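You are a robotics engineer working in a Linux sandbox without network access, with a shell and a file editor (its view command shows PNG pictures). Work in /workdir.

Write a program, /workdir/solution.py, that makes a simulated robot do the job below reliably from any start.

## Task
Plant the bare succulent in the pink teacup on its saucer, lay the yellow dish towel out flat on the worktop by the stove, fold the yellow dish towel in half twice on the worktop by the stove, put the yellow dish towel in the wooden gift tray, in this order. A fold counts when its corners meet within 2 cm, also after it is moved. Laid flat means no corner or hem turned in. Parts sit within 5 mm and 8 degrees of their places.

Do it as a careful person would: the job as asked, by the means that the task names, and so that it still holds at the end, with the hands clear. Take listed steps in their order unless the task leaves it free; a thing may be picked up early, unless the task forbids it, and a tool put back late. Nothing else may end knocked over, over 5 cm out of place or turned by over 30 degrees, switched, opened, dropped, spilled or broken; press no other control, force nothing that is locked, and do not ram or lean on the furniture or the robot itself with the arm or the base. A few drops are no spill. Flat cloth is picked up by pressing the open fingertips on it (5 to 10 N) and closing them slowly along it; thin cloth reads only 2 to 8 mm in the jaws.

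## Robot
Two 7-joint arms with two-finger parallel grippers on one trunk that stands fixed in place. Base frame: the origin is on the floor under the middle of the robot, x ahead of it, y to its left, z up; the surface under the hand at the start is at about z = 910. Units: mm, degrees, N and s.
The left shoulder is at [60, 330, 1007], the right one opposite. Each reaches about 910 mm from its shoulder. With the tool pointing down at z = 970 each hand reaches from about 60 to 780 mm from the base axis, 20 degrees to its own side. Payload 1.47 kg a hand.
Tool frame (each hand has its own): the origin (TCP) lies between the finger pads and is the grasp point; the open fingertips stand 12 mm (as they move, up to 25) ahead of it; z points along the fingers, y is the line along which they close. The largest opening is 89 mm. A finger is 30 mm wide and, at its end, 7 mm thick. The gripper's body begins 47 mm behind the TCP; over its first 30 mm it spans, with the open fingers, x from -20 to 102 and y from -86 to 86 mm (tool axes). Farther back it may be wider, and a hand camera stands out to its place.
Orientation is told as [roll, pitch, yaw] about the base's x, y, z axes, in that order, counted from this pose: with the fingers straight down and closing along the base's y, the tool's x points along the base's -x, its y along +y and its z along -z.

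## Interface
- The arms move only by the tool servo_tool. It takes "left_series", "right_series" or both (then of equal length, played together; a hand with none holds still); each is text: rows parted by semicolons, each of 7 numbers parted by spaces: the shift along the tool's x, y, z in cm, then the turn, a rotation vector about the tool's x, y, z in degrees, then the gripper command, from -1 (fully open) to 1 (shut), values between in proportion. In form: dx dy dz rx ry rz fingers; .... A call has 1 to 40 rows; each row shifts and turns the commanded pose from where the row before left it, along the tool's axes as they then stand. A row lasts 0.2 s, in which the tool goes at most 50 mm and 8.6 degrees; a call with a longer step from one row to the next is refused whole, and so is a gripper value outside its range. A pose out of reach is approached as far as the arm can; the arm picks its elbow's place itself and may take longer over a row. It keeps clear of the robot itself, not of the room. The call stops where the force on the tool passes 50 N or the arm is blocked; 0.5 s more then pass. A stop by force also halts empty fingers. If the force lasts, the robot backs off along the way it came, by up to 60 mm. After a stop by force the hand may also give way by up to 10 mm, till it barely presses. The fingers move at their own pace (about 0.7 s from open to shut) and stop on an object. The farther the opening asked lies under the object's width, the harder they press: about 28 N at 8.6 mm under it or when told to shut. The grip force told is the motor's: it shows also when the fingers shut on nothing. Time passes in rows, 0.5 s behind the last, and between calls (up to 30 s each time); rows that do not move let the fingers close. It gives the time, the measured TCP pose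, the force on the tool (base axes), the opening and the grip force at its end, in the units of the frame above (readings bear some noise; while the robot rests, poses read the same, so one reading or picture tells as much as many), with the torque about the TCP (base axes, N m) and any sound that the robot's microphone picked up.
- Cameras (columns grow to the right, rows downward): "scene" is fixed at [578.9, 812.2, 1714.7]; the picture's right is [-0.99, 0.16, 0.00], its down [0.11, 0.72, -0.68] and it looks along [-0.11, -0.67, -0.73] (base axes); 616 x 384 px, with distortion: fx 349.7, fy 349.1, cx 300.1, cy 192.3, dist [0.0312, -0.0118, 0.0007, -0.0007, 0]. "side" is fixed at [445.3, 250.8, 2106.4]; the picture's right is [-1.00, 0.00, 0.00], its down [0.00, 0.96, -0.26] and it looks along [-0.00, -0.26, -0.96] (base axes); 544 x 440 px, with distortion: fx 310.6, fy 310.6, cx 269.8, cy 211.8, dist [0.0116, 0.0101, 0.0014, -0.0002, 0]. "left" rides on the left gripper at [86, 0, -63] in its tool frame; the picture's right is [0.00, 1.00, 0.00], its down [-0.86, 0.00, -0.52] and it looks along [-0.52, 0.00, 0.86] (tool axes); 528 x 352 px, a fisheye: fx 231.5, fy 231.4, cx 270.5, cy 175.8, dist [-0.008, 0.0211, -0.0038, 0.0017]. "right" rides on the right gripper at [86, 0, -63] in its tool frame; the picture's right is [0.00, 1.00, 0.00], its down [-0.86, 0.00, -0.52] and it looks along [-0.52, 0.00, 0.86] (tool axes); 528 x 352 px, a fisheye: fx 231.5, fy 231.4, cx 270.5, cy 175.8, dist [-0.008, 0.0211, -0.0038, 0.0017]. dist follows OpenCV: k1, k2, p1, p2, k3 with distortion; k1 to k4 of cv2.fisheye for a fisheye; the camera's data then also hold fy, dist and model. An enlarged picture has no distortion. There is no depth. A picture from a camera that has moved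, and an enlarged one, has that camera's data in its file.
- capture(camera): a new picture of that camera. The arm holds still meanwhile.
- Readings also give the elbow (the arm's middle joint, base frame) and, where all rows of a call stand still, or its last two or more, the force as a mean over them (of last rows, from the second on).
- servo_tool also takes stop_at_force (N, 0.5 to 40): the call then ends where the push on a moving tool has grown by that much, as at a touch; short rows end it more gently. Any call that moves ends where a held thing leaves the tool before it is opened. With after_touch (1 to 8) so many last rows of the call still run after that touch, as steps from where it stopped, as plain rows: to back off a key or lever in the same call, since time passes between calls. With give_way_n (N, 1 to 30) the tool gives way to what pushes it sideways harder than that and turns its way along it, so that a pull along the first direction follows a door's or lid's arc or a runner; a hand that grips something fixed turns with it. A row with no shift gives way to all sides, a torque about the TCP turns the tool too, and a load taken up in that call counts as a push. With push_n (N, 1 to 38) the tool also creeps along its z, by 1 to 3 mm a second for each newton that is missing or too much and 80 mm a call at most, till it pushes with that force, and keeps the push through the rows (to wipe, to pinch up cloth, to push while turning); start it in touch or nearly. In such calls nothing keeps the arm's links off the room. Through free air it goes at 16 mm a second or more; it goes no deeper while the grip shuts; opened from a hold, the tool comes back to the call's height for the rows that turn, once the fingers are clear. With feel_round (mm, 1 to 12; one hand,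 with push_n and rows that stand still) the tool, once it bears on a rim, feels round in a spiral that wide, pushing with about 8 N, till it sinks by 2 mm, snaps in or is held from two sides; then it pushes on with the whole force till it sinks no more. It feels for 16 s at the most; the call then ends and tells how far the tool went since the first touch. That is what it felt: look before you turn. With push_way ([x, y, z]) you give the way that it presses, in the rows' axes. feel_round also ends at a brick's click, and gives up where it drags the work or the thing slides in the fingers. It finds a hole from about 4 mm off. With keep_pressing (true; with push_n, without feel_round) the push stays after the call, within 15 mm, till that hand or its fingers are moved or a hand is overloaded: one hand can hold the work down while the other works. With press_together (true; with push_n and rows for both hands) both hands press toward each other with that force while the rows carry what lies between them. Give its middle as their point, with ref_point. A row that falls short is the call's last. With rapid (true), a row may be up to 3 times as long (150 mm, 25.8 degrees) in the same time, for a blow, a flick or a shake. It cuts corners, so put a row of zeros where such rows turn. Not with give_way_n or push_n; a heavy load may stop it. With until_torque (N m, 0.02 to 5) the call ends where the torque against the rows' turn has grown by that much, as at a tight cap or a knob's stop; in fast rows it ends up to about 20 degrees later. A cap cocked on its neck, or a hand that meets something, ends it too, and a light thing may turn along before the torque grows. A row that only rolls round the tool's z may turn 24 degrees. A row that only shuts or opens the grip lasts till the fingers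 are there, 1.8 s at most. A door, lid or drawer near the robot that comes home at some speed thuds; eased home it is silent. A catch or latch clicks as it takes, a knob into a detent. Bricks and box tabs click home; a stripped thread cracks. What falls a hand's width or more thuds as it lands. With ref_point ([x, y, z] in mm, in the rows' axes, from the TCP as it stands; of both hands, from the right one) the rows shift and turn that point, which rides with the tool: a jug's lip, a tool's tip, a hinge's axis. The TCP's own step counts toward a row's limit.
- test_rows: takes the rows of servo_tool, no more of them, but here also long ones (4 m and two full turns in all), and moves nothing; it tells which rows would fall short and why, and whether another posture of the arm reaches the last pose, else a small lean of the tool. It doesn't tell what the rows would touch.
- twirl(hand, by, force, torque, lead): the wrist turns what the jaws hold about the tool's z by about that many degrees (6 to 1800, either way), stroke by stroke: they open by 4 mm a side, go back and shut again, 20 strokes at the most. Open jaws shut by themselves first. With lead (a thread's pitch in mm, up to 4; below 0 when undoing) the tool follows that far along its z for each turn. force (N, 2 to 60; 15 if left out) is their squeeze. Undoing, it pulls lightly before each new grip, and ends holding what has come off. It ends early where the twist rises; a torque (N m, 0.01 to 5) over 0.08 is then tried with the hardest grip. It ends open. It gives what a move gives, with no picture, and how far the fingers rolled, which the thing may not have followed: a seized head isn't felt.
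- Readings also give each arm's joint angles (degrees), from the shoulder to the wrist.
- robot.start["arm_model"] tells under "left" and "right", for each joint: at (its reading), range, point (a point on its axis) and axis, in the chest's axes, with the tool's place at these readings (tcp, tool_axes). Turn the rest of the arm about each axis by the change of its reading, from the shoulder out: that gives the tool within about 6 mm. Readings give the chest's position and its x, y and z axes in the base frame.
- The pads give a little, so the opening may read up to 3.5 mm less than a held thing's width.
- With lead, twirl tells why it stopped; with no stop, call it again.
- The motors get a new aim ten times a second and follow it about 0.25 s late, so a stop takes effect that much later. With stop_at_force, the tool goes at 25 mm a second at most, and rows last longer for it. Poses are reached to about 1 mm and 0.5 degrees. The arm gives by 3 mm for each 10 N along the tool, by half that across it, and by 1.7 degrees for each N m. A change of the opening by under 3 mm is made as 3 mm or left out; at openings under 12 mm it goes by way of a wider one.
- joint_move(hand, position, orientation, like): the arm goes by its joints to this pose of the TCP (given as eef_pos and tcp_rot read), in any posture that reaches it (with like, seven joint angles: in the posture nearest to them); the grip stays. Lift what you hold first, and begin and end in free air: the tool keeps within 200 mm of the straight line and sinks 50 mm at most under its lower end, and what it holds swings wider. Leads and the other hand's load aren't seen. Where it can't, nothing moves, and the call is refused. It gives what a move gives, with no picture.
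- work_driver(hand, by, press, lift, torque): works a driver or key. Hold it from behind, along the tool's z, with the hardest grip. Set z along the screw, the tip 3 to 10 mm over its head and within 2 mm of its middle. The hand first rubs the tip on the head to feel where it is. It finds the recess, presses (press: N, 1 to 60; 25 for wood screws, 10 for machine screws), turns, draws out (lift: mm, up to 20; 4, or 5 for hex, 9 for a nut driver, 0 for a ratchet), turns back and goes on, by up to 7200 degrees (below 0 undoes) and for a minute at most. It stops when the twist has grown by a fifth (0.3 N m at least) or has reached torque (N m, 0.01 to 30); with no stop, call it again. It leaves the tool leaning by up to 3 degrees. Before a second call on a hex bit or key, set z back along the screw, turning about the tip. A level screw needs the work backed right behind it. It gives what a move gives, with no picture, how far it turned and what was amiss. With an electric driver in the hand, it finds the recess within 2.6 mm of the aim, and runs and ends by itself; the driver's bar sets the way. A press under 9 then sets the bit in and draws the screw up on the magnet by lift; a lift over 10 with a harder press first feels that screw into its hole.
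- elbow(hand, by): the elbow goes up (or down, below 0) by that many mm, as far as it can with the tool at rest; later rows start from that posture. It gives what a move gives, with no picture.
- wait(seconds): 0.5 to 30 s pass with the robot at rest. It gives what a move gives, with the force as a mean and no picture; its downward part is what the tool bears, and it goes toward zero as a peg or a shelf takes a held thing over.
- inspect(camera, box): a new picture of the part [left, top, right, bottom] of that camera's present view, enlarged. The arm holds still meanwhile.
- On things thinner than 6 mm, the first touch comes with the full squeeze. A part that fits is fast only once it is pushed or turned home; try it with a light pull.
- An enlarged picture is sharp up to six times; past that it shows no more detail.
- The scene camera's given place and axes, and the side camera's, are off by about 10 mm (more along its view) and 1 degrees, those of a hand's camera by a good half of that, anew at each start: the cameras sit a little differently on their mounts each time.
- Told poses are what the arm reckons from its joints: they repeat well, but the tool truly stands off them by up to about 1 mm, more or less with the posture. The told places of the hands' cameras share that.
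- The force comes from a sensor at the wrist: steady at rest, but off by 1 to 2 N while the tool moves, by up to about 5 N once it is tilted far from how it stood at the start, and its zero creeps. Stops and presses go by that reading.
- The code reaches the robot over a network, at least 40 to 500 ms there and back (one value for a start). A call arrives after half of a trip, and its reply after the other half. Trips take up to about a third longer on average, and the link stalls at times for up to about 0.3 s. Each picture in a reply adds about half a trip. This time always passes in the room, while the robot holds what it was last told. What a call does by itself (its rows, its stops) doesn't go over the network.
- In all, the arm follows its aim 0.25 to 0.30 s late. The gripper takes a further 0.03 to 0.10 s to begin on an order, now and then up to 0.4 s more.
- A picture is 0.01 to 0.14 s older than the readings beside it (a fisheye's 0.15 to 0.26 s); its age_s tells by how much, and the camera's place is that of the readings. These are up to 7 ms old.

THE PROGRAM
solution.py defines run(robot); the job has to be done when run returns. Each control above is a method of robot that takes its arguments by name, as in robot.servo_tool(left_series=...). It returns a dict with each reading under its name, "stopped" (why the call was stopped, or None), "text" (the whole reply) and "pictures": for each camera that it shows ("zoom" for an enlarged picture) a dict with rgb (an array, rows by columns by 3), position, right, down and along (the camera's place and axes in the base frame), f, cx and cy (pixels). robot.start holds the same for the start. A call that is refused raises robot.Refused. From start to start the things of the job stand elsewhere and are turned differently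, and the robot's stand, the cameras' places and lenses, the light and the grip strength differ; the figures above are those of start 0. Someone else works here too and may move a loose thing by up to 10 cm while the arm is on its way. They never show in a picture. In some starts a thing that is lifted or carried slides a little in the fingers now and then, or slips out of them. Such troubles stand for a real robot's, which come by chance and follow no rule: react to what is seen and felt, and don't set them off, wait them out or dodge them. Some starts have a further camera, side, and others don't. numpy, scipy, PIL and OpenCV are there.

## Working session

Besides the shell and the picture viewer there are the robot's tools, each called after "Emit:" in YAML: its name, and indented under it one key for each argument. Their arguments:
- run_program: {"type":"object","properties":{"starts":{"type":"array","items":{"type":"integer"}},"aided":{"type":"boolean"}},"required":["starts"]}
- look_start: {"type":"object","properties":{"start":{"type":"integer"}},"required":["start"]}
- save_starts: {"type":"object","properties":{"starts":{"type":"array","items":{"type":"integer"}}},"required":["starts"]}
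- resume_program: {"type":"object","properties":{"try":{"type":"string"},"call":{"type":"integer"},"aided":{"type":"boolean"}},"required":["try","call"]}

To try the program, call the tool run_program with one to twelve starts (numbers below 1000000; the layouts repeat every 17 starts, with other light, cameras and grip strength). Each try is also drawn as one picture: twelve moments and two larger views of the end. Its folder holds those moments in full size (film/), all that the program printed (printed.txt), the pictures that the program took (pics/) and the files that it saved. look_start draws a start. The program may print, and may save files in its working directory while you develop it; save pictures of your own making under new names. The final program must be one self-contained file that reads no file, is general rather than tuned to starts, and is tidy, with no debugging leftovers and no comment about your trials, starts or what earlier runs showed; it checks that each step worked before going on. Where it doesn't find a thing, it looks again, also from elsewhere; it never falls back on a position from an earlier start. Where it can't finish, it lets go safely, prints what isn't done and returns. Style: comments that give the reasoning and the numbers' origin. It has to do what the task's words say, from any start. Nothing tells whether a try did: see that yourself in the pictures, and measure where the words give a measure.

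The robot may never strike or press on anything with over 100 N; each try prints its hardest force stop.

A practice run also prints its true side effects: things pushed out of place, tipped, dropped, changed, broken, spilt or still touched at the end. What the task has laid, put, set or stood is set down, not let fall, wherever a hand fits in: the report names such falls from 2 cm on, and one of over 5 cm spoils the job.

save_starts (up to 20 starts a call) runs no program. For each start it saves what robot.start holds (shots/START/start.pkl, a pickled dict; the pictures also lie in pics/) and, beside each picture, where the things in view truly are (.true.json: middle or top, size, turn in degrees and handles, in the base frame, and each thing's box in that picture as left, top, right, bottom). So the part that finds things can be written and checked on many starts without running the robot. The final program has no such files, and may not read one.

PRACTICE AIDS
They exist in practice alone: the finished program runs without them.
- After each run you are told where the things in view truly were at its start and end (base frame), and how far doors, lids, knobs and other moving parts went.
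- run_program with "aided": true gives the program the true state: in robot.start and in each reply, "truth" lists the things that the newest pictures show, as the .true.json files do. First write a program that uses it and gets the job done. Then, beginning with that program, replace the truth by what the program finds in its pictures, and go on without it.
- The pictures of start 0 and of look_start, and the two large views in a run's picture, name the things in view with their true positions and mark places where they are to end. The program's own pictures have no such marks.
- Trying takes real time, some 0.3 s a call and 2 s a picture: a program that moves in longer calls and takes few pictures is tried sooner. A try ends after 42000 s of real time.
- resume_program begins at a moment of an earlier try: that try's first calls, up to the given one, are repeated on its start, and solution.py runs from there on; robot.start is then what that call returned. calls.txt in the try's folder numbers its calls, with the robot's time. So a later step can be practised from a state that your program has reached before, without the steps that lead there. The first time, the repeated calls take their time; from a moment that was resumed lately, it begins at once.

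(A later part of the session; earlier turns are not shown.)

```bash
cd /workdir && cat src/f_towel.py src/g_fold.py
```

```text
LONG, SHORT = 480.0, 320.0  # the towel's sides


    """The towel is not as this step needs it; it is let go and looked at anew."""


def tips_ahead(width):
    """How far the fingertips stand ahead of the TCP at this opening (the fingers swing on
    links); felt by touching the worktop."""
    return np.interp(width, [0, 20, 40, 50, 60, 76, 89], [24.3, 24.8, 23.6, 22.5, 20.7, 16.7, 11.8])


class Pinch:
    """Where and how the jaws gather the cloth. steady is the level direction toward the
    finger that is to stay in place, so that the rest of the towel is not dragged along."""

    def __init__(self, xy, yaw, width, inward, steady=(0.0, 0.0), lean=(0.0, 0.0)):
        self.xy, self.yaw, self.width, self.lean = np.array(xy, float), yaw, width, lean
        self.inward, self.steady = inward, np.array(steady, float)

    @classmethod
    def across(cls, tip, depth=18.0, width=46.0):
        """Closes across the tip: it takes up least cloth, but some tips only buckle downward."""
        return cls(tip.xy + depth * way(tip.inward), tip.inward, width, tip.inward)

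    @classmethod
    def along(cls, tip, hem):
        """Closes along a hem, from just outside the corner to 60 mm in, the fingers' 30 mm
        wholly on the cloth: that raises a pleat at any corner."""
        u, normal = way(tip.hems[hem]), tip.hems[hem] + (-90 if hem else 90)
        return cls(tip.xy + 25 * u + 15 * way(normal), normal, 70.0, tip.inward, u)


class Towel:
    """Handles the towel in the free strip of the worktop whose middle is at y = middle."""

    def __init__(self, arms, eyes, middle):
        self.arms, self.eyes, self.middle = arms, eyes, middle
        self.held = {}  # per holding hand: the corner's inward heading, counted from the yaw

    def look(self, hand, xy, half, height, yaw=None):
        target = at(xy, TABLE)
        self.arms.travel({hand: vantage(hand, target, INWARD[hand] if yaw is None else yaw, height)})
        view = self.eyes.snap(hand) if half > 250 else self.eyes.close_up(hand, target, half)
        return Cloth(self.eyes, view, Sheet.around(xy, half, 1.0))

    def carry(self, goals, **options):
        """A move that ends the step if a hand loses the cloth or cannot get there."""
        goals = {hand: [raised(hand, pose) for pose in poses] for hand, poses in goals.items()}
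        arrived = self.arms.move(goals, **options)
        # A pleat reads 2 mm and more in the jaws, a single layer a little over 1.
        if any(self.arms.opening(hand) < 0.7 for hand in self.held):
            raise Again("the towel slipped out")
        if not arrived and not ("stop_at_force" in options and self.arms.now["stopped"]):
            raise Again(self.arms.now["stopped"] or "a pose was out of reach")

    def pinch(self, pinches, press=2.2, steps=7, lift=35):
        """Pinches the cloth up ({hand: Pinch}) and lifts it a little; True if all hands hold."""
        arms, above = self.arms, {}
        for hand, pinch in pinches.items():
            yaw = pinch.yaw + (180 if wrist_room(hand, pinch.xy, pinch.yaw) < 20 else 0)
            pose = in_reach(hand, Pose(at(pinch.xy, TABLE + 25), wrist_yaw(hand, pinch.xy, yaw),
                                       pinch.lean, pinch.width))
            above[hand] = pose.shifted(-tips_ahead(pinch.width) * pose.axes[:, 2])
        arms.travel(above)
        for hand in pinches:
            arms.touch(hand, 35)
        # The arm gives 3 mm for 10 N, so 2.2 mm below the touch presses with about 7 N.
        closing = {hand: [arms.aim[hand].but(width=w).shifted(
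            at(pinch.steady * (pinch.width - w) / 2, tips_ahead(w) - tips_ahead(pinch.width) - press))
            for w in pinch.width * np.r_[1, np.linspace(1, 0, steps)]] for hand, pinch in pinches.items()}
        arms.move(closing)
        arms.move({hand: arms.aim[hand].but(width=0).shifted(lift * UP) for hand in pinches})
        for hand, pinch in pinches.items():
            if arms.opening(hand) > 1.7:
                self.held[hand] = wrap(pinch.inward - arms.aim[hand].yaw)
        return all(hand in self.held for hand in pinches)

    def release(self, *hands, width=60.0):
        for hand in hands:
            self.held.pop(hand, None)
        self.arms.move({hand: self.arms.aim[hand].but(width=width) for hand in hands}, least_rows=2)

    def take_tip(self, hand, near, styles):
        """Looks closely at the tip near that place and pinches it, in each style in turn."""
        for style in styles:
            cloth = self.look(hand, near, 100, 200)
            tips = [tip for tip in cloth.tips() if dist(tip.xy, near) < 60]
            if not tips:
                break
            tip = min(tips, key=lambda tip: dist(tip.xy, near))
            if self.pinch({hand: style(tip)}):
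                return tip
            self.release(hand)
            near = tip.xy
        raise Again("a corner could not be pinched")

    def take_heap(self, xy):
        """One hand takes the place that sticks out farthest, which is at or near a corner."""
        hand = "left" if xy[1] > -160 else "right"
        self.arms.travel({OTHER[hand]: parked(OTHER[hand])})
        cloth = self.look(hand, xy, 260, 340, 180)
        centre = cloth.sheet.xy[cloth.mask].mean(0)
        tip = max(cloth.tips(), key=lambda tip: dist(tip.xy, centre) - 0.3 * tip.angle
                  - 0.3 * dist(tip.xy, SHOULDER[hand]))
        self.take_tip(hand, tip.xy, [Pinch.across, lambda tip: Pinch.across(tip, 30, 80)])
        self.held[hand] = 0.0  # a bunched grip has no way that it must face
        return hand

    def facing(self, hand, xy, inward):
        """The yaw that points the held corner's cloth this way, as far as the wrist allows."""
        out = heading(np.asarray(xy[:2]) - SHOULDER[hand])
        return float(np.clip(180 + wrap(inward - self.held[hand] - 180), out + 20, out + 340))

    def trail(self, holder):
        """Hangs the towel from one hand and drags its lowest corner out flat on the worktop;
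        gives that corner's place and the length that hung."""
        arms, taker, side = self.arms, OTHER[holder], SIDE[holder]
        start, end = self.middle - side * 180, self.middle + side * 270
        hold = Pose((370, start, 1480), self.facing(holder, (370, start), INWARD[holder]), width=0)
        watch = Pose((330, start - side * 260, 1150), INWARD[taker], (0, side * 60))
        watch.p[1] = np.clip(watch.p[1], -520, 520)
        up = arms.aim[holder].but(p=at(arms.aim[holder].p, 1300), lean=(0, 0))
        self.carry({holder: [up, hold], taker: [parked(taker), watch]})
        hanging = Cloth(self.eyes, self.eyes.snap(taker), Sheet((120, 880), (620, 1450), 2.0, True), start)
        if not len(hanging.ring):
            raise Again("the towel does not hang from the hand")
        length = hold.p[2] - hanging.ring[:, 1].min()
        # Going down more slowly than along, the tip trails instead of folding under.
        low = TABLE + length - 190
        path = ((370, start, min(hold.p[2], low + 210)), (385, start + 0.6 * (end - start), low), (400, end, low))
        self.carry({holder: [hold.but(p=p) for p in path]})
        cloth = self.look(taker, (385, end - side * 260), 260, 330)
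        if not len(cloth.ring):
            raise Again("the towel's tip is not in view")
        return cloth.ring[np.argmax(np.linalg.norm(cloth.ring - (400, end), axis=1))], length

    def abreast(self, x, z, span, facing=0.0, lean=0.0):
        """Both hands side by side over the strip. Each corner points at the other hand, turned
        by facing toward the robot."""
        poses = {}
        for hand in HANDS:
            xy = (x, self.middle + SIDE[hand] * span / 2)
            yaw = self.facing(hand, xy, INWARD[hand] - SIDE[hand] * facing)
            poses[hand] = in_reach(hand, Pose(at(xy, z), yaw, (lean, 0), 0), 0.0)
        return poses

    def through(self, *stations, **options):
        self.carry({hand: [poses[hand] for poses in stations] for hand in HANDS}, **options)

    def tauten(self, x, z, least, most, facing=0.0):
        """Draws the hands apart till the cloth pulls; gives how far apart they are then."""
        self.through(self.abreast(x, z, least, facing))
        self.through(self.abreast(x, z, most, facing), stop_at_force=2.5)
        return dist(self.arms.place("left"), self.arms.place("right"))

    def take_diagonal(self, xy):
        """Hand over hand to two opposite corners: whatever the towel hangs by, its lowest point
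        is a corner, and from a corner it is the opposite one."""
        holder = self.take_heap(xy)
        for turn in range(4):
            taker = OTHER[holder]
            tip, length = self.trail(holder)
            hem = 0 if taker == "right" else 1  # the one that keeps the wrist from its stops
            square = lambda tip: 72 < tip.angle < 108
            tip = self.take_tip(taker, tip, [lambda tip: Pinch.along(tip, hem) if square(tip) else Pinch.across(tip),
                                             lambda tip: Pinch.along(tip, 1 - hem)])
            span = self.tauten(470, 1250, length - 160, 590)
            print("  length", round(length), "span", round(span), "angle", round(tip.angle))
            if span > 450 and square(tip):
                return taker, span
            self.through(self.abreast(470, 1250, span - 100))
            self.release(holder)
            holder = taker
        raise Again("two opposite corners were not found")

    def take_short_edge(self, keeper, span):
        """Lays the towel down doubled along its diagonal. The free corners then stick out as two
        tips, and the one nearer to a hand shares a short edge with it."""
        taker, side = OTHER[keeper], SIDE[keeper]
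        self.through(self.abreast(510, 1170, span - 4), self.abreast(260, 960, span - 4))
        self.release(taker)
        kept = self.arms.place(keeper)[:2]
        cloth = self.look(taker, (420, self.middle + side * 40), 260, 330)
        tips = [tip for tip in cloth.tips() if tip.xy[0] > 350 and 200 < dist(tip.xy, kept) < 345]
        if not tips:
            raise Again("the doubled towel shows no corner")
        tip = max(tips, key=lambda tip: side * tip.xy[1])
        short = 0 if side > 0 else 1
        self.take_tip(taker, tip.xy, [lambda tip: Pinch.along(tip, short)] * 2)

    def spread(self):
        """Lifts the short edge, lets the far hem hang past the worktop's front and draws the
        towel back up over that edge, which smooths it."""
        arms = self.arms
        self.through({hand: arms.aim[hand].shifted(120 * UP) for hand in HANDS})
        span = self.tauten(400, 1430, 180, 330, 45) - 4
        print("  span", round(span)); cap('scene'); towel_truth('hang')
        self.through(self.abreast(175, 1410, span, 45, 30), self.abreast(160, 1310, span, 45, 10),
                     self.abreast(330, 1170, span, 45), self.abreast(560, 1000, span, 45),
                     self.abreast(680, 945, span, 45), speed=180)
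        self.release(*HANDS, width=70)
        arms.travel({hand: parked(hand) for hand in HANDS})


OVERHANG = 27.0  # of a hem past the worktop's front: more would droop out of the finger's way
INSET = 22.0     # from the towel's side to a finger's middle


def turned(xy, about, degrees):
    cos, sin = way(degrees)
    return about + np.array([[cos, -sin], [sin, cos]]) @ (np.asarray(xy[:2]) - about)


def on_pad(end, yaw, lean, width):
    """The leaning pose in which the lower finger's pad ends at this point."""
    pose = Pose(end, yaw, lean, width)
    _, across, along = pose.axes.T
    return pose.but(p=end - tips_ahead(width) * along + np.sign(across[2]) * width / 2 * across)


class Folder(Towel):
    def patch(self, xy, half):
        return Patch(self.look("left", xy, half, 130 + half))

    def slide(self, poses, about, turn, shift):
        """Presses open fingertips on the towel and moves it as a whole: turned about a point,
        and shifted. The layers hold on to each other better than to the worktop."""
        arms = self.arms
        arms.travel(poses)
        for hand in poses:
            arms.touch(hand, 40)
        pressed = {hand: arms.aim[hand].shifted(-3 * UP) for hand in poses}
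        arms.move({hand: [pose.but(p=at(turned(pose.p, about, turn * s) + s * shift, pose.p[2]),
                                   yaw=pose.yaw + turn * s) for s in np.linspace(0, 1, 4)]
                   for hand, pose in pressed.items()}, speed=80, turn_rate=25)
        arms.move({hand: arms.aim[hand].shifted(50 * UP) for hand in poses})

    def turn(self, patch, by):
        """Turns the towel about its middle under one hand."""
        pose = Pose(at(patch.centre, TABLE + 42), 180 - by / 2)
        self.slide({"left": pose}, patch.centre, by, (410, self.line) - patch.centre)

    def splay(self, hand, span):
        """The sideways lean that keeps the wrists 170 mm apart."""
        return np.array([0.0, -SIDE[hand] * max(0.0, 170 - span) / 8.5])

    def near_corner(self, hand, guess):
        """Where the towel's near corner on this hand's side lies, seen from where the hand is."""
        view = self.eyes.close_up(hand, at(guess, TABLE), 80)
        cloth = Cloth(self.eyes, view, Sheet.around(guess, 90, 1.0), TABLE)
        ring = cloth.ring * (1, -SIDE[hand])  # both axes now run into the cloth
        if len(ring) < 60:
            raise Again("a corner is not where it should be")
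        corner = ring[np.argmin(ring.sum(1))]
        for axis, first in ((0, 8), (1, 30)):
            marks = corner[1 - axis] + first + np.arange(0, 24, 4)
            corner[axis] = np.median([np.min(ring[np.abs(ring[:, 1 - axis] - mark) < 3, axis], initial=np.inf)
                                      for mark in marks])
        corner = corner * (1, -SIDE[hand])
        print('   corner', hand, corner)
        if not dist(corner, guess) < 60:
            raise Again("a corner is not where it should be")
        return corner

    def take_hem(self, patch):
        """Slides the near short edge over the worktop's front and takes it by its faces."""
        arms, ends = self.arms, patch.short_edge()
        middle, width = np.mean(ends, axis=0), dist(*ends)
        turn, span = wrap(90 - heading(ends[0] - ends[1])), max(width - 90, 110)
        self.slide({hand: Pose(at(turned(middle + (90, SIDE[hand] * span / 2), middle, -turn), TABLE + 42),
                               INWARD[hand] - turn, self.splay(hand, span)) for hand in HANDS},
                   middle, turn, (FRONT - OVERHANG, self.line) - middle)
        self.span = width - 2 * INSET
        self.through(self.hem(FRONT - 10, self.line, 120, width=OPEN))
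        corners = [self.near_corner(hand, np.array([FRONT - OVERHANG, self.line + SIDE[hand] * width / 2]))
                   for hand in HANDS]
        towel_truth('over')
        y = np.mean(corners, axis=0)[1]
        self.span = corners[0][1] - corners[1][1] - 2 * INSET
        self.depth = {hand: (FRONT - corner[0]) * 1.1 - 6 for hand, corner in zip(HANDS, corners)}
        self.through(*[self.hem(FRONT + dx, y, z, width=OPEN) for dx, z in ((-37, 20), (-37, -35), (-8, -35))])
        self.through(self.hem(FRONT - 8, y, -35, width=OPEN), self.hem(FRONT - 7, y, 7, width=OPEN), speed=60)
        
        self.through(*[self.hem(FRONT - 7, y, 7, width=w) for w in (70, 52, 36, 22, 10, 0, 0)])
        self.held = dict.fromkeys(HANDS, 0.0)
        zoom('left'); print('  HEM #', NCALL[0], [(arms.opening(h), arms.force(h)) for h in HANDS], self.depth); towel_truth('gripped')
        return y

    def hem(self, x, y, z, lean=35.0, width=0.0, skew=0.0):
        """Both hands on a hem whose middle is at x, y and z above the worktop."""
        poses = {}
        for hand in HANDS:
            end = at(turned((x, y + SIDE[hand] * self.span / 2), np.array([x, y]), skew), TABLE + z)
            tilt = turned((lean, 0) + self.splay(hand, self.span), np.zeros(2), skew)
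            tilt = raised(hand, on_pad(end, INWARD[hand] + skew, tilt, width).shifted(10 * UP)).lean
            poses[hand] = on_pad(end, INWARD[hand] + skew, tilt, width)
        return poses

    def let_go(self, x, y, z, skew=0.0, lean=35.0, back=45.0):
        self.held = {}
        u = way(skew)
        self.through(*[self.hem(x - by * u[0], y - by * u[1], z + up, lean, width, skew) for by, up, width in
                       ((0, 0, 12), (0, 0, 24), (0, 0, 24), (back, 3, 24), (back + 5, 70, 24))], speed=70)

    def fold(self, patch):
        """Hangs the towel by its near hem, trails the lower half out away from the robot, turns
        back and lays the held corners on the two that lie."""
        y = self.take_hem(patch)
        length = patch.sides.max() - 18
        half, start = length / 2, 285
        self.through(self.hem(200, y, 70), self.hem(200, y, length + 15, 20), self.hem(150, y, length + 15, 20),
                     self.hem(150, y, length - 60, 20), speed=170)
        
        self.through(self.hem(150 + 0.5 * length, y, 0.55 * length, 20), self.hem(start + 0.8 * length, y, 0.3 * length, 20), speed=140)
        
        self.through(self.hem(start + 0.55 * length, y, 0.27 * length, 20), self.hem(start + 100, y, 60, 15), speed=140)
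        width = self.span + 2 * INSET
        corners = [self.near_corner(hand, np.array([start, y + SIDE[hand] * width / 2])) for hand in HANDS]
        towel_truth('laid')
        ends = [corner + (self.depth[hand], 0) for hand, corner in zip(HANDS, corners)]
        (x, y), skew = np.mean(ends, axis=0), heading(ends[0] - ends[1]) - 90
        self.through(self.hem(x + 30, y, 28, 45, skew=skew), self.hem(x + 3, y, 19, 45, skew=skew), speed=90)
        print('   pad', x + 3, y, skew, [self.arms.force(h) for h in HANDS]); towel_truth('placed')
        self.let_go(x + 3, y, 19, skew, 45)
        self.arms.travel({"right": parked("right")})
        patch = self.patch((x + half / 2, y), 220)
        print('  FOLDED #', NCALL[0], patch.sides, patch.flaw); towel_truth('folded')
        return patch
```

```bash
cd /workdir && cat src/x_debug.py src/x_exp.py src/y_dev.py src/cal3.py; for f in e7 e14 e17 e25 e26; do echo "--- $f"; cat src/$f.py; done; cat lib.py mont.py
```

```text
import time, pickle
np.set_printoptions(precision=1, suppress=True, linewidth=200)
TRUTH = {}
_call = Arms.call
NCALL=[0]; VERB=[True]
def _dbg_call(self, name, **a):
    t = time.time()
    r = _call(self, name, **a)
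    NCALL[0]+=1
    for th in r.get('truth', []) or []: TRUTH[th['name']] = th
    if name == "servo_tool" and VERB[0]:
        hs = [h for h in HANDS if h + '_series' in a]
        s = ''
        for h in hs:
            m = self.measured(h, 0)
            s += f" {h[0]}:{m.p} y{m.yaw:.0f} l{m.lean.round()} F{self.force(h)} w{self.opening(h)} g{r[h+'_grip_force']:.0f} j7 {r[h+'_joint angles'][6]:.0f} el{r[h+'_elbow'][2]:.0f}"
        extra = [l for l in r['text'].split('\n') if not (l.split(':')[0] in r)]
        print(f"#{NCALL[0]} t{r['clock']} rt{time.time()-t:.0f}", s, (r['stopped'] or '')[:90], ' | '.join(extra)[:200] if not r['stopped'] else '')
    return r
Arms.call = _dbg_call
def truth_init(robot):
    for th in robot.start.get('truth', []) or []: TRUTH[th['name']] = th
def towel_truth(tag=''):
    t = TRUTH.get('yellow dish towel')
    if t is None: return None
    C = np.array(t['own_corners'])
    print('  T', tag, *[','.join(str(int(v)) for v in c-[0,0,910]) for c in C], 'open', t['lies_open'], 'top', int(t['top_z']-910), 'd', *[int(dist(C[i], C[(i+1) % 4])) for i in range(4)], int(dist(C[0],C[2])), int(dist(C[1],C[3])))
    return C
_move = Arms.move
def _dbg_move(self, goals, *args, **kw):
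    ok = _move(self, goals, *args, **kw)
    if not ok and not self.now['stopped']:
        g = {h: [v[-1] if isinstance(v, list) else v] for h, v in goals.items()}
        tr = self.plan(g, 230, 42, 1)
        try:
            r = self.robot.test_rows(**{h + '_series': self.series(p[:41]) for h, p in tr.items()})
            NCALL[0] += 1
            print('  SHORT of', {h: (v[0].p, v[0].yaw) for h, v in g.items()}, r['text'][:400], 'elbows', self.now['left_elbow'], self.now['right_elbow'])
        except Exception as e: print('  SHORT', e)
        if STRICT[0]: raise SystemError('short')
    if not ok and STRICT[0] and 'left the tool' in (self.now['stopped'] or ''): raise SystemError('slip')
    return ok
STRICT = [False]
Arms.move = _dbg_move
def setup(robot):
    global a; STRICT[0]=True
    truth_init(robot)
    a = Arms(robot)
    return a
def cap(c): return a.call('capture', camera=c)['pictures'][c]
def zoom(h, box=(90,0,450,300)): return a.call('inspect', camera=h, box=list(box))['pictures']['zoom']
def pinch(h, xy, yaw, w=40, lean=(0,0), push=6, rows=6):
    P = Pose(at(xy,960), yaw, lean, w)
    a.move({h: [P.but(p=at(xy,1050)),P]})
    a.move({h: P.but(p=at(xy,915))}, stop_at_force=3, speed=50)
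    a.move({h: a.aim[h].but(width=0)}, least_rows=rows, push_n=push)
def edge_pair(mid, ang, half, z, lean=0, yl=270, yr=90, w=0):
    u = way(ang); v = way(ang+90)
    return {'left': Pose(at(np.array(mid)+v*half, z), yl+ang, lean*u, w), 'right': Pose(at(np.array(mid)-v*half, z), yr+ang, lean*u, w)}
def chain(*pairs): return {h: [p[h] for p in pairs] for h in HANDS}
def topview(h='left', c=(450,30)):
    a.move({h: Pose([c[0]-60, c[1]+(90 if h=='left' else -90), 1290], 270 if h=='left' else 90, [15,0])})
    return zoom(h)

import os
from PIL import Image
KEEP=[]
_eyes_snap, _eyes_close = Eyes.snap, Eyes.close_up
SAVED=[0]
def save_cloth(c, view, tag, marks=()):
    rgb,_=view.lay_out(c.sheet, c.level); im=np.ascontiguousarray(np.clip(rgb*1.1,0,255).astype(np.uint8))
    im[~c.seen]//=3
    f=lambda p: tuple(int(round(v)) for v in ((np.array(p[:2])-c.sheet.low)/c.sheet.step)[::-1])
    for p in c.ring[::3]: cv2.circle(im,f(p),0,(255,0,0),-1)
    for t in c.tips():
        for h in t.hems: cv2.line(im,f(t.xy),f(t.xy+25*way(h)),(0,0,255),1)
    if 'yellow dish towel' in TRUTH:
        for i,p in enumerate(TRUTH['yellow dish towel']['own_corners']):
            if c.sheet.upright: p=[p[0],p[2]]
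            cv2.circle(im,f(p),4,(0,255,255),1); cv2.putText(im,str(i),f(np.array(p[:2])+[0,8]),0,.5,(0,255,255))
    for m in marks: cv2.circle(im,f(m),3,(255,0,255),-1)
    if c.sheet.upright: im=np.rot90(im)
    SAVED[0]+=1
    Image.fromarray(im).save(f'c{int(A[0].now["clock"]):04d}_{SAVED[0]:02d}_{tag}.png')
    KEEP.append((tag,view.hand,view.picture,c.sheet.low,c.sheet.shape,c.sheet.step,dict(TRUTH),c.sheet.upright,c.level))
    pickle.dump((KEEP,E[0].mount,E[0].cast),open('views.pkl','wb'))
A=[None]; E=[None]
_cloth_init=Cloth.__init__
def _dbg_cloth(self,eyes,view,sheet,level=TABLE+2):
    _cloth_init(self,eyes,view,sheet,level)
    import sys
    f=sys._getframe(1); name=f.f_code.co_name
    if name=='look': name=f.f_back.f_code.co_name
    save_cloth(self,view,name.replace('take_','')+('U' if sheet.upright else ''))
Cloth.__init__=_dbg_cloth
_pinch=Towel.pinch
def _dbg_pinch(self,pinches,*r,**k):
    t=a.now['clock']; ok=_pinch(self,pinches,*r,**k)
    print(f'  PINCH t{t:.0f}+{a.now["clock"]-t:.0f} #{NCALL[0]}',*[f"{h[0]} {np.round(p.xy)} y{a.aim[h].yaw:.0f} w{p.width:.0f}>{a.opening(h)} g{a.now[h+'_grip_force']:.0f}" for h,p in pinches.items()],ok)
    return ok
Towel.pinch=_dbg_pinch
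def begin(robot,survey=True):
    global eyes,tw
    setup(robot); VERB[0]=False; STRICT[0]=False; A[0]=a; eyes=E[0]=Eyes(a)
    if survey: eyes.survey()
    else:
        import builtins
        eyes.mount,eyes.cast=CAL
    if 'tray' not in TRUTH: cap('scene')
    tr=TRUTH['tray']; u=way(tr['yaw']); ymin=tr['top'][1]-abs(u[1])*125-abs(u[0])*160
    tw=Towel(a,eyes,min(ymin-200,100)); print('cy',round(tw.middle))
CAL=({'left': np.array([-2.09, -4.084, -5.76, -0.039, 0.127, -0.545]), 'right': np.array([0.214, 1.408, 1.404, -0.565, -0.712, 0.562])},{'left': np.array([0.113, 0.0, -0.131]), 'right': np.array([0.134, 0.0, -0.158])})
def side_look(h, xy, frm, d=170, z=70):
    # a low view of a place from the heading frm
    eye=at(np.array(xy)+d*way(frm),TABLE+z+90)
    P=Pose(eye,frm+180)
    for _ in range(12): P.lean+=np.degrees(unit(at(xy,TABLE)-eye)-P.axes@SIGHT)[:2]
    P.p=eye-P.axes@CAMERA; P.yaw=wrist_yaw(h,P.p,P.yaw)
    a.travel({h:P}); return eyes.close_up(h,at(xy,TABLE+10),110)
--- e7
def run(robot):
    setup(robot)
    h='right'
    T=lambda n: np.array(TRUTH[n]['centre'])
    def st():
        cap('side'); print('   ',[(n[-6:],TRUTH[n]['centre'],TRUTH[n]['yaw'],TRUTH[n]['tilt']) for n in ('small pink saucer','pink teacup','bare succulent')])
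    a.move({'left': a.aim['left'].but(p=[300,300,1250])})
    s=T('bare succulent')
    print(vars(a.aim[h]))
    c=T('small pink saucer')
    a.move({h: [Pose(at(c,1060),270,width=0), Pose(at(c,955),270,width=0)]})
    a.move({h: Pose(at(c,925),270,width=0)}, stop_at_force=3, speed=30)
    a.move({h: a.aim[h].shifted([20,-110,0])}, push_n=4, speed=80); st()
    a.move({h: a.aim[h].shifted([0,0,120])})
    c=T('pink teacup'); yaw=wrist_yaw(h,c,TRUTH['pink teacup']['yaw'])
    yaw=wrist_yaw(h,c,TRUTH['pink teacup']['yaw']+35); P=in_reach(h,Pose(at(c,1050),yaw,width=80))
    a.move({h:[P,P.but(p=at(c,948))]}); zoom(h)
    a.move({h:a.aim[h].but(width=45)},least_rows=5)
    a.move({h:a.aim[h].shifted([0,0,70])}); st()
    c=T('small pink saucer')
    a.move({h:[a.aim[h].but(p=at(c,1020)),a.aim[h].but(p=at(c,965))]})
    a.move({h:a.aim[h].but(p=at(c,945))},stop_at_force=3, speed=20)
    a.move({h:a.aim[h].but(width=80)},least_rows=3)
    a.move({h:a.aim[h].shifted([0,0,100])}); st()
    P=Pose(at(s,1050),270,width=70)
    a.move({h:[P,P.but(p=at(s,978))]}); zoom(h)
    for w in (55,52,49,46,43,40):
        a.move({h:a.aim[h].but(width=w)},least_rows=2)
        if a.now[h+'_grip_force']>5: break
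    zoom(h)
    a.move({h:a.aim[h].shifted([0,0,90])}); st()
    c=T('pink teacup'); c=T('small pink saucer')
    a.move({h:[a.aim[h].but(p=at(c,1068)),a.aim[h].but(p=at(c,1020))]}); zoom(h)
    a.move({h:a.aim[h].but(p=at(c,975))},stop_at_force=2, speed=20); st()
    a.move({h:a.aim[h].but(width=70)},least_rows=3)
    a.move({h:a.aim[h].shifted([0,0,100])}); st()
    a.move({h: Pose(c+[0,110,110],270,[0,-40])}); zoom(h,(180,80,360,280))
    # tray
    h='left'; t=np.array(TRUTH['tray']['top'])
    a.move({h:[Pose(at(t,1100),0,width=0),Pose(at(t,960),0,width=0)]})
    a.move({h: Pose(at(t,925),0,width=0)}, stop_at_force=3, speed=30)
    a.move({h: a.aim[h].shifted([0,70,0])}, push_n=10, speed=60)
    a.move({h: a.aim[h].shifted([0,0,120])}); cap('side')
--- e14
def run(robot):
    begin(robot)
    try:
        k,span=tw.take_diagonal(TRUTH['yellow dish towel']['centre'][:2])
        print('diagonal #',NCALL[0])
        tw.take_short_edge(k,span)
        print('short #',NCALL[0],tw.held)
        tw.spread()
        print('spread #',NCALL[0])
        tw.look('left',(460,tw.middle),300,420); towel_truth()
    except Again as e: print('AGAIN',e)
--- e17
def gather(poses, up=19):
    a.travel({h:p.but(width=88).shifted(-tips_ahead(88)*p.axes[:,2]+25*UP) for h,p in poses.items()})
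    for h in poses: a.touch(h,35)
    S={h:a.aim[h] for h in poses}
    f=lambda h,w,d:S[h].but(width=w).shifted(-S[h].axes[:,2]*(tips_ahead(w)-tips_ahead(88))-UP*d)
    steps=[(w,6) for w in np.r_[88,np.linspace(88,30,15),30]]+[(30,-3),(36,-3),(36,-up),(24,-up),(12,-up),(0,-up)]
    a.move({h:[f(h,*s) for s in steps] for h in poses})
    for h in poses: tw.held[h]=0
    print('  GATHER',[(h,a.opening(h)) for h in poses]); cap('scene'); towel_truth()
def laydown(half,end_mid,span,yaws,apart=10,lean=45):
    d=way(180)
    def st(c,z,l=0): return {h:Pose(at(c+SIDE[h]*span/2*way(90),TABLE+z),yaws[h],-l*d-SIDE[h]*way(90)*apart,0) for h in HANDS}
    start=end_mid-d*(half+60)
    tw.through(st(start,half+45),speed=150); cap('scene'); towel_truth('top')
    tw.through(st(start+d*40,half+5,lean*.2),st(end_mid-d*50,55,lean),st(end_mid,30,lean),speed=120); cap('scene'); towel_truth('down'); print('#',NCALL[0])
    tw.release(*HANDS,width=26)
    a.move({h:a.aim[h].shifted(at(d*40,30)) for h in HANDS},speed=100)
    a.move({h:a.aim[h].shifted(at(d*0,100)) for h in HANDS})
    a.travel({h:parked(h) for h in HANDS})
def fold1():
    cap('scene'); C=towel_truth()[:,:2]
    E={'left':(C[0]+C[3])/2+[5,6],'right':(C[1]+C[2])/2+[5,0]}; u=unit(E['left']-E['right'])
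    gather({h:Pose(at(E[h]-SIDE[h]*16*u,TABLE),wrist_yaw(h,E[h],heading(-SIDE[h]*u))) for h in HANDS}); zoom('left'); zoom('right')
    span=dist(a.aim['left'].p,a.aim['right'].p)
    tw.through({h:a.aim[h].shifted(UP*225) for h in HANDS},speed=150)
    laydown(225,np.array([320.,30]),span,INWARD,0)
def fold2():
    c=tw.look('left',(420,tw.middle),250,350,180); C=towel_truth()[:,:2]
    m=C.mean(0); v=unit(C[0]+C[3]-C[1]-C[2]); n=np.array([v[1],-v[0]]); M=c.sheet.xy[c.mask]-m; s=M[abs(M@v)<30]@n
    a.travel({'left':parked('left')})
    H=m+n*((C-m).dot(n).min()-15); Cc=m+n*(s.min()+15)
    gather({'left':Pose(at(H,TABLE),heading(n))})
    L=a.aim['left']; a.move({'left':L.but(lean=25*way(255),p=L.p-at(10*way(255),0))})
    gather({'right':Pose(at(Cc+3*n,TABLE),heading(n)+180,10*n)}); zoom('right')
    S={h:a.aim[h] for h in HANDS}; span=dist(S['left'].p[:2]+10*way(255),S['right'].p[:2])-2; mid=(H+Cc)/2; h0=heading(n)
    def st(z,s):
        hd=h0+s*(90-h0); c=mid+s*(np.array([540,30])-mid)
        ln={'right':way(hd)*10,'left':25*way(255)*(1-s)-way(90)*10*s}
        return {h:S[h].but(p=at(c+SIDE[h]*span/2*way(hd),TABLE+z),lean=ln[h],yaw=S[h].yaw+hd-h0) for h in HANDS}
    tw.through(st(120,0),*[st(203,s) for s in np.linspace(0,1,7)],speed=150)
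    laydown(158,np.array([360.,30]),span,{h:a.aim[h].yaw for h in HANDS})
    print('#',NCALL[0]); c=tw.look('left',(420,tw.middle),200,280,180); C=towel_truth()[:,:2]
--- e25
def move_tray(home,to):
    (p,yaw),(q,yaw2)=home,to
    G=lambda p,yaw,z,w:Pose(at(p+121*way(yaw-90),TABLE+z+tips_ahead(w)),180+yaw,width=w)
    a.travel({'left':G(p,yaw,70,36)}); a.move({'left':[G(p,yaw,22,36),G(p,yaw,22,18),G(p,yaw,22,0),G(p,yaw,22,0)]},speed=120)
    print(' rim',a.opening('left'),a.force('left'))
    a.move({'left':G(q,yaw2,22,0)},speed=100); print(' rim',a.opening('left'),a.force('left'))
    a.move({'left':[G(q,yaw2,22,26),G(q,yaw2,22,26),G(q,yaw2,22,26),G(q,yaw2,90,26)]},speed=120); cap('scene'); print(TRUTH['tray'])
def transfer(patch):
    t=np.array(TRUTH['tray']['top'][:2]); home=(t,wrap(TRUTH['tray']['yaw']+90)); load=(np.array([470,tw.line+225.]),0.)
    move_tray(home,load); print('#',NCALL[0])
    y=tw.take_hem(patch); L=patch.sides.max()-18; tx,ty=TRUTH['tray']['top'][:2]; sk=wrap(TRUTH['tray']['yaw']+90)
    H=lambda s,z,l:tw.hem(*(np.array([tx,ty])+s*way(sk)),z,l,0,sk)
    tw.through(tw.hem(215,y,60),tw.hem(300,y,L+70),H(135,L+70,35),speed=150); print([a.force(h) for h in HANDS],[a.aim[h].lean for h in HANDS]); cap('scene'); towel_truth('top')
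    tw.through(H(130,L+20,35),H(60,L-30,35),H(-50,60,28),H(-85,25,22),speed=100); cap('scene'); zoom('left'); towel_truth('down'); print([a.force(h) for h in HANDS])
    tw.let_go(*(np.array([tx,ty])-85*way(sk)),25,sk,22,18)
    a.travel({'right':parked('right')}); cap('scene'); towel_truth('in')
    move_tray(load,home)
    p=tw.patch(t,200); print(p.sides,p.flaw); towel_truth('end')
def run(robot):
    global tw
    begin(robot,False); tw=Folder(a,eyes,tw.middle); tw.line=0
    p=tw.patch((460,40),250); print(p.sides,p.flaw)
    p=tw.fold(p)
    tw.turn(p,90)
    p=tw.patch((410,0),220); print('#',NCALL[0],p.sides,p.flaw); towel_truth('turned')
    p=tw.fold(p)
    tw.turn(p,-90)
    p=tw.patch((410,0),170); print('#',NCALL[0],p.sides,p.flaw); towel_truth('turned')
    transfer(p)
--- e26
def run(robot):
    global tw
    setup(robot); VERB[0]=False; STRICT[0]=False
    tw=Folder(a,None,0); 
    a.move({h:Pose((330,SIDE[h]*150,1100),INWARD[h]) for h in HANDS})
    for span,sp,L,y in ((110,8,35,0),(110,4,35,0),(110,0,35,0),(110,6,35,-25),(110,6,30,25),(270,0,35,25),(270,0,30,25),(180,0,35,25)):
        tw.span=span; tw.splay=lambda h,s:np.array([0.,-SIDE[h]*sp]); out=[]
        path=[tw.hem(190,y,120,L,88),tw.hem(162,y,20,L,88),tw.hem(162,y,-35,L,88),tw.hem(190,y,-35,L,88),tw.hem(191,y,5,L,88),tw.hem(215,y,60,L)]
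        if span==110: path+=[tw.hem(300,y,270),tw.hem(610,y+225,270),tw.hem(530,y+225,180),tw.hem(375,y+225,60,22),tw.hem(300,y,200)]
        else: L2=span*1.6; path+=[tw.hem(165,y,L2+15,20),tw.hem(165,y,L2-50,20),tw.hem(275+.84*L2,y,.33*L2+10,20),tw.hem(330,y,90,30)]
        for P in path:
            ok=a.move(P); out.append(f"{'ok' if ok else 'X'}{max(np.linalg.norm(a.force(h)) for h in HANDS):.0f}")
        print(span,sp,L,y,' '.join(out), [P[h].lean.round() for P in path[7:8] for h in HANDS])
import glob,pickle,time
import numpy as np
from PIL import Image
DEBUG=True
for _f in sorted(glob.glob('/workdir/src/[a-h]_*.py')): exec(compile(open(_f).read(),_f,'exec'))
np.set_printoptions(precision=2, suppress=True, linewidth=200)
def load_views(d):
    K,mount,cast=pickle.load(open(d+'/views.pkl','rb'))
    e=Eyes(None); e.mount,e.cast=mount,cast
    out=[]
    for tag,h,pic,low,shape,step,T,*r in K:
        out.append((tag,View(h,pic,mount[h]),Sheet(low,low+(np.array(shape)-1)*step,step,*r[:1]),T,*r[1:]))
    return e,out
def tile(ims,cols,w,name='v/m.png'):
    ims=[cv2.resize(np.ascontiguousarray(i),(w,w),interpolation=cv2.INTER_AREA if i.shape[0]>w else cv2.INTER_LINEAR) for i in ims]
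    ims=[i if i.ndim==3 else np.dstack([i]*3) for i in ims]
    ims+= [ims[0]*0]*(-len(ims)%cols)
    Image.fromarray(np.vstack([np.hstack(ims[i:i+cols]) for i in range(0,len(ims),cols)])).save(name)
def draw(c,view,tag='',T=None,marks=()):
    rgb,_=view.lay_out(c.sheet, c.level); im=np.ascontiguousarray(rgb.copy()); im[~c.seen]//=3
    f=lambda p: tuple(int(round(v)) for v in ((np.array(p[:2])-c.sheet.low)/c.sheet.step)[::-1])
    k=max(1,im.shape[0]//300)
    if len(c.ring): cv2.polylines(im,[np.array([f(p) for p in c.ring])],True,(255,0,0),k)
    for t in c.tips():
        for h in t.hems: cv2.line(im,f(t.xy),f(t.xy+25*way(h)),(0,0,255),k+1)
    if T and 'yellow dish towel' in T:
        for p in T['yellow dish towel']['own_corners']: cv2.circle(im,f(p),3*k,(0,255,255),k)
    for m in marks: cv2.circle(im,f(m),3*k,(255,0,255),-1)
    cv2.putText(im,tag,(3,14*k),0,.45*k,(0,255,0),k)
    return im
import sys
from PIL import Image,ImageDraw
out=sys.argv[1]; cols=int(sys.argv[2]); w=int(sys.argv[3]); fs=sys.argv[4:]
ims=[Image.open(f).convert('RGB') for f in fs]
ims=[im.resize((w,int(im.height*w/im.width)),Image.LANCZOS) for im in ims]
h=max(i.height for i in ims); rows=(len(ims)+cols-1)//cols
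M=Image.new('RGB',(w*cols,h*rows))
for i,(im,f) in enumerate(zip(ims,fs)):
    ImageDraw.Draw(im).text((3,3),'/'.join(f.split('/')[-3:]).replace('pics/','').replace('.png',''),fill=(255,0,0))
    M.paste(im,((i%cols)*w,(i//cols)*h))
M.save(out)
```

View /workdir/start0/pics/000_scene.png

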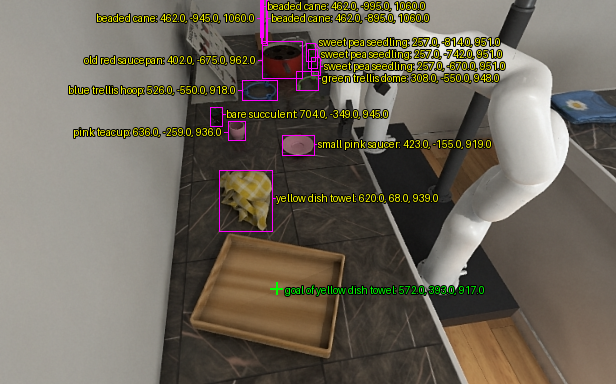

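```bash
cd /workdir && for s in 3 4 7 13 14 15; do echo "== $s"; ls runs/021_start$s/c*.png | sed 's/.*\///' | tr '\n' ' '; echo; cut -c1-170 runs/021_start$s/printed.txt; done; python3 mont.py v/m.png 3 440 runs/02[01]_start*/c*short_edge.png
```

```text
== 3
c0027_01_heap.png c0031_02_tip.png c0054_03_tip.png c0081_04_trailU.png c0090_05_trail.png c0092_06_tip.png c0121_07_trailU.png c0127_08_trail.png c0129_09_tip.png c0154_10_short_edge.png c0157_11_tip.png c0191_12_run.png 
cy 50
  PINCH t31+14 #22 l [480.  41.] y41 w46>0.8 g26 False
  PINCH t55+16 #31 l [509.  44.] y-11 w80>15.5 g27 True
  PINCH t92+13 #44 r [292.  65.] y236 w46>2.4 g28 True
  length 356 span 421 angle 56
  PINCH t130+8 #60 l [320.  58.] y245 w70>12.7 g26 True
  length 501 span 510 angle 76
diagonal # 62
  PINCH t157+11 #73 r [429. 161.] y229 w70>14.4 g26 True
short # 73 {'left': 51.72702975040215, 'right': -42.021810251320346}
  span 208
  TOWEL hang [[422, 159, 1408], [422, -63, 1421], [400, -106, 995], [400, 186, 1000]] open 0.13 top 1435.0 sides [222, 428, 292, 409] diag 491 489
spread # 80
  TOWEL  [[694, 182, 911], [694, -104, 913], [248, -118, 915], [245, 197, 912]] open 0.98 top 929.0 sides [286, 446, 315, 449] diag 537 540
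== 4
c0027_01_heap.png c0031_02_tip.png c0048_03_trailU.png c0054_04_trail.png c0056_05_tip.png c0077_06_trailU.png c0084_07_trail.png c0086_08_tip.png c0116_09_trailU.png c0123_10_trail.png c0125_11_tip.png c0150_12_short_edge.png c0152_13_tip.png 
cy 100
  PINCH t32+10 #22 l [501.  93.] y138 w46>12.8 g28 True
  PINCH t57+8 #34 r [346. 181.] y117 w70>2.5 g28 True
  length 510 span 444 angle 88
  PINCH t86+15 #50 l [443.  83.] y242 w46>2.0 g24 True
  length 532 span 546 angle 43
  PINCH t125+9 #66 r [440.  55.] y161 w70>3.2 g4 True
  length 486 span 547 angle 80
diagonal # 68
  PINCH t152+11 #79 l [443. -23.] y132 w70>2.8 g12 True
short # 79 {'right': -50.150945294275914, 'left': 43.19532674140132}
  span 217
  TOWEL hang [[387, 261, 992], [390, -46, 990], [431, -10, 1425], [423, 219, 1397]] open 0.13 top 1436.0 sides [307, 438, 230, 408] diag 512 486
  SHORT of {'left': (array([680. , 208.3, 945. ]), 181.80467325859868), 'right': (array([680. ,  -8.3, 945. ]), 185.1509452942759)} every row is in reach elbows [109.9, 4
AGAIN a pose was out of reach
== 7
c0028_01_heap.png c0032_02_tip.png c0046_03_trailU.png c0053_04_trail.png c0056_05_tip.png c0081_06_short_edge.png 
cy 25
  PINCH t32+10 #22 l [590.  71.] y301 w46>4.4 g20 True
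  PINCH t56+8 #34 r [364. -25.] y114 w70>4.1 g4 True
  length 399 span 456 angle 100
diagonal # 36
AGAIN the doubled towel shows no corner
== 13
c0028_01_heap.png c0032_02_tip.png c0050_03_trailU.png c0057_04_trail.png c0059_05_tip.png c0083_06_short_edge.png c0085_07_tip.png c0121_08_run.png 
cy 34
  PINCH t32+14 #22 l [574.  83.] y297 w46>2.0 g14 True
  PINCH t60+10 #34 r [363.  83.] y137 w70>13.9 g21 True
  length 554 span 540 angle 85
diagonal # 36
  PINCH t86+12 #47 l [408. -92.] y132 w70>3.3 g22 True
short # 47 {'right': -47.2391342481059, 'left': 43.16705664461216}
  span 211
  TOWEL hang [[410, 110, 991], [437, -104, 1095], [425, -78, 1422], [412, 142, 1413]] open 0.12 top 1433.0 sides [239, 328, 220, 423] diag 470 402
spread # 54
  TOWEL  [[247, 145, 911], [406, -71, 921], [699, -101, 911], [696, 166, 911]] open 0.72 top 941.0 sides [268, 294, 267, 449] diag 514 374
== 14
c0030_01_heap.png c0035_02_tip.png c0050_03_trailU.png c0057_04_trail.png c0060_05_tip.png c0089_06_trailU.png c0098_07_trail.png c0101_08_tip.png c0127_09_short_edge.png c0130_10_tip.png 
cy 79
  PINCH t35+11 #22 l [563. 122.] y308 w46>2.3 g26 True
  PINCH t60+15 #34 r [390.  55.] y70 w46>2.9 g28 True
  length 425 span 470 angle 110
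  PINCH t102+10 #50 l [346. 180.] y223 w70>2.9 g14 True
  length 394 span 489 angle 72
diagonal # 52
  PINCH t130+12 #63 r [421. 198.] y231 w70>3.1 g12 True
short # 63 {'left': 54.189751730557475, 'right': -42.83570231871619}
  span 187
  TOWEL hang [[424, 174, 1414], [422, -23, 1395], [431, -52, 1006], [458, 163, 1026]] open 0.12 top 1430.0 sides [197, 390, 217, 389] diag 466 414
  SHORT of {'left': (array([680. , 172.7, 945. ]), 170.81024826944252), 'right': (array([680. , -13.8, 945. ]), 177.8357023187162)} every row is in reach elbows [3.1, 396
AGAIN a pose was out of reach
== 15
c0032_01_heap.png c0037_02_tip.png c0054_03_trailU.png c0062_04_trail.png c0065_05_tip.png c0093_06_trailU.png c0102_07_trail.png c0106_08_tip.png c0133_09_trailU.png c0142_10_trail.png c0145_11_tip.png c0171_12_short_edge.png c0174_13_tip.png c0217_14_run.png 
cy 100
  PINCH t38+12 #22 l [577.  69.] y305 w46>4.7 g19 True
  PINCH t65+13 #34 r [449.  63.] y172 w70>3.6 g28 True
  length 356 span 387 angle 99
  PINCH t106+11 #50 l [424. 148.] y231 w70>13.7 g27 True
  length 428 span 440 angle 82
  PINCH t145+11 #66 r [376. 137.] y113 w70>13.0 g24 True
  length 503 span 450 angle 86
diagonal # 68
  PINCH t174+14 #79 l [365.  87.] y119 w70>2.5 g28 True
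short # 79 {'right': -47.32139020797109, 'left': 42.7089050861841}
  span 326
  TOWEL hang [[370, 272, 1136], [416, 266, 1411], [400, -114, 1354], [453, -26, 1274]] open 0.14 top 1438.0 sides [278, 384, 130, 338] diag 444 324
spread # 86
  TOWEL  [[376, 254, 912], [683, 305, 911], [608, -120, 926], [569, -37, 912]] open 0.68 top 954.0 sides [311, 431, 92, 349] diag 440 360
```

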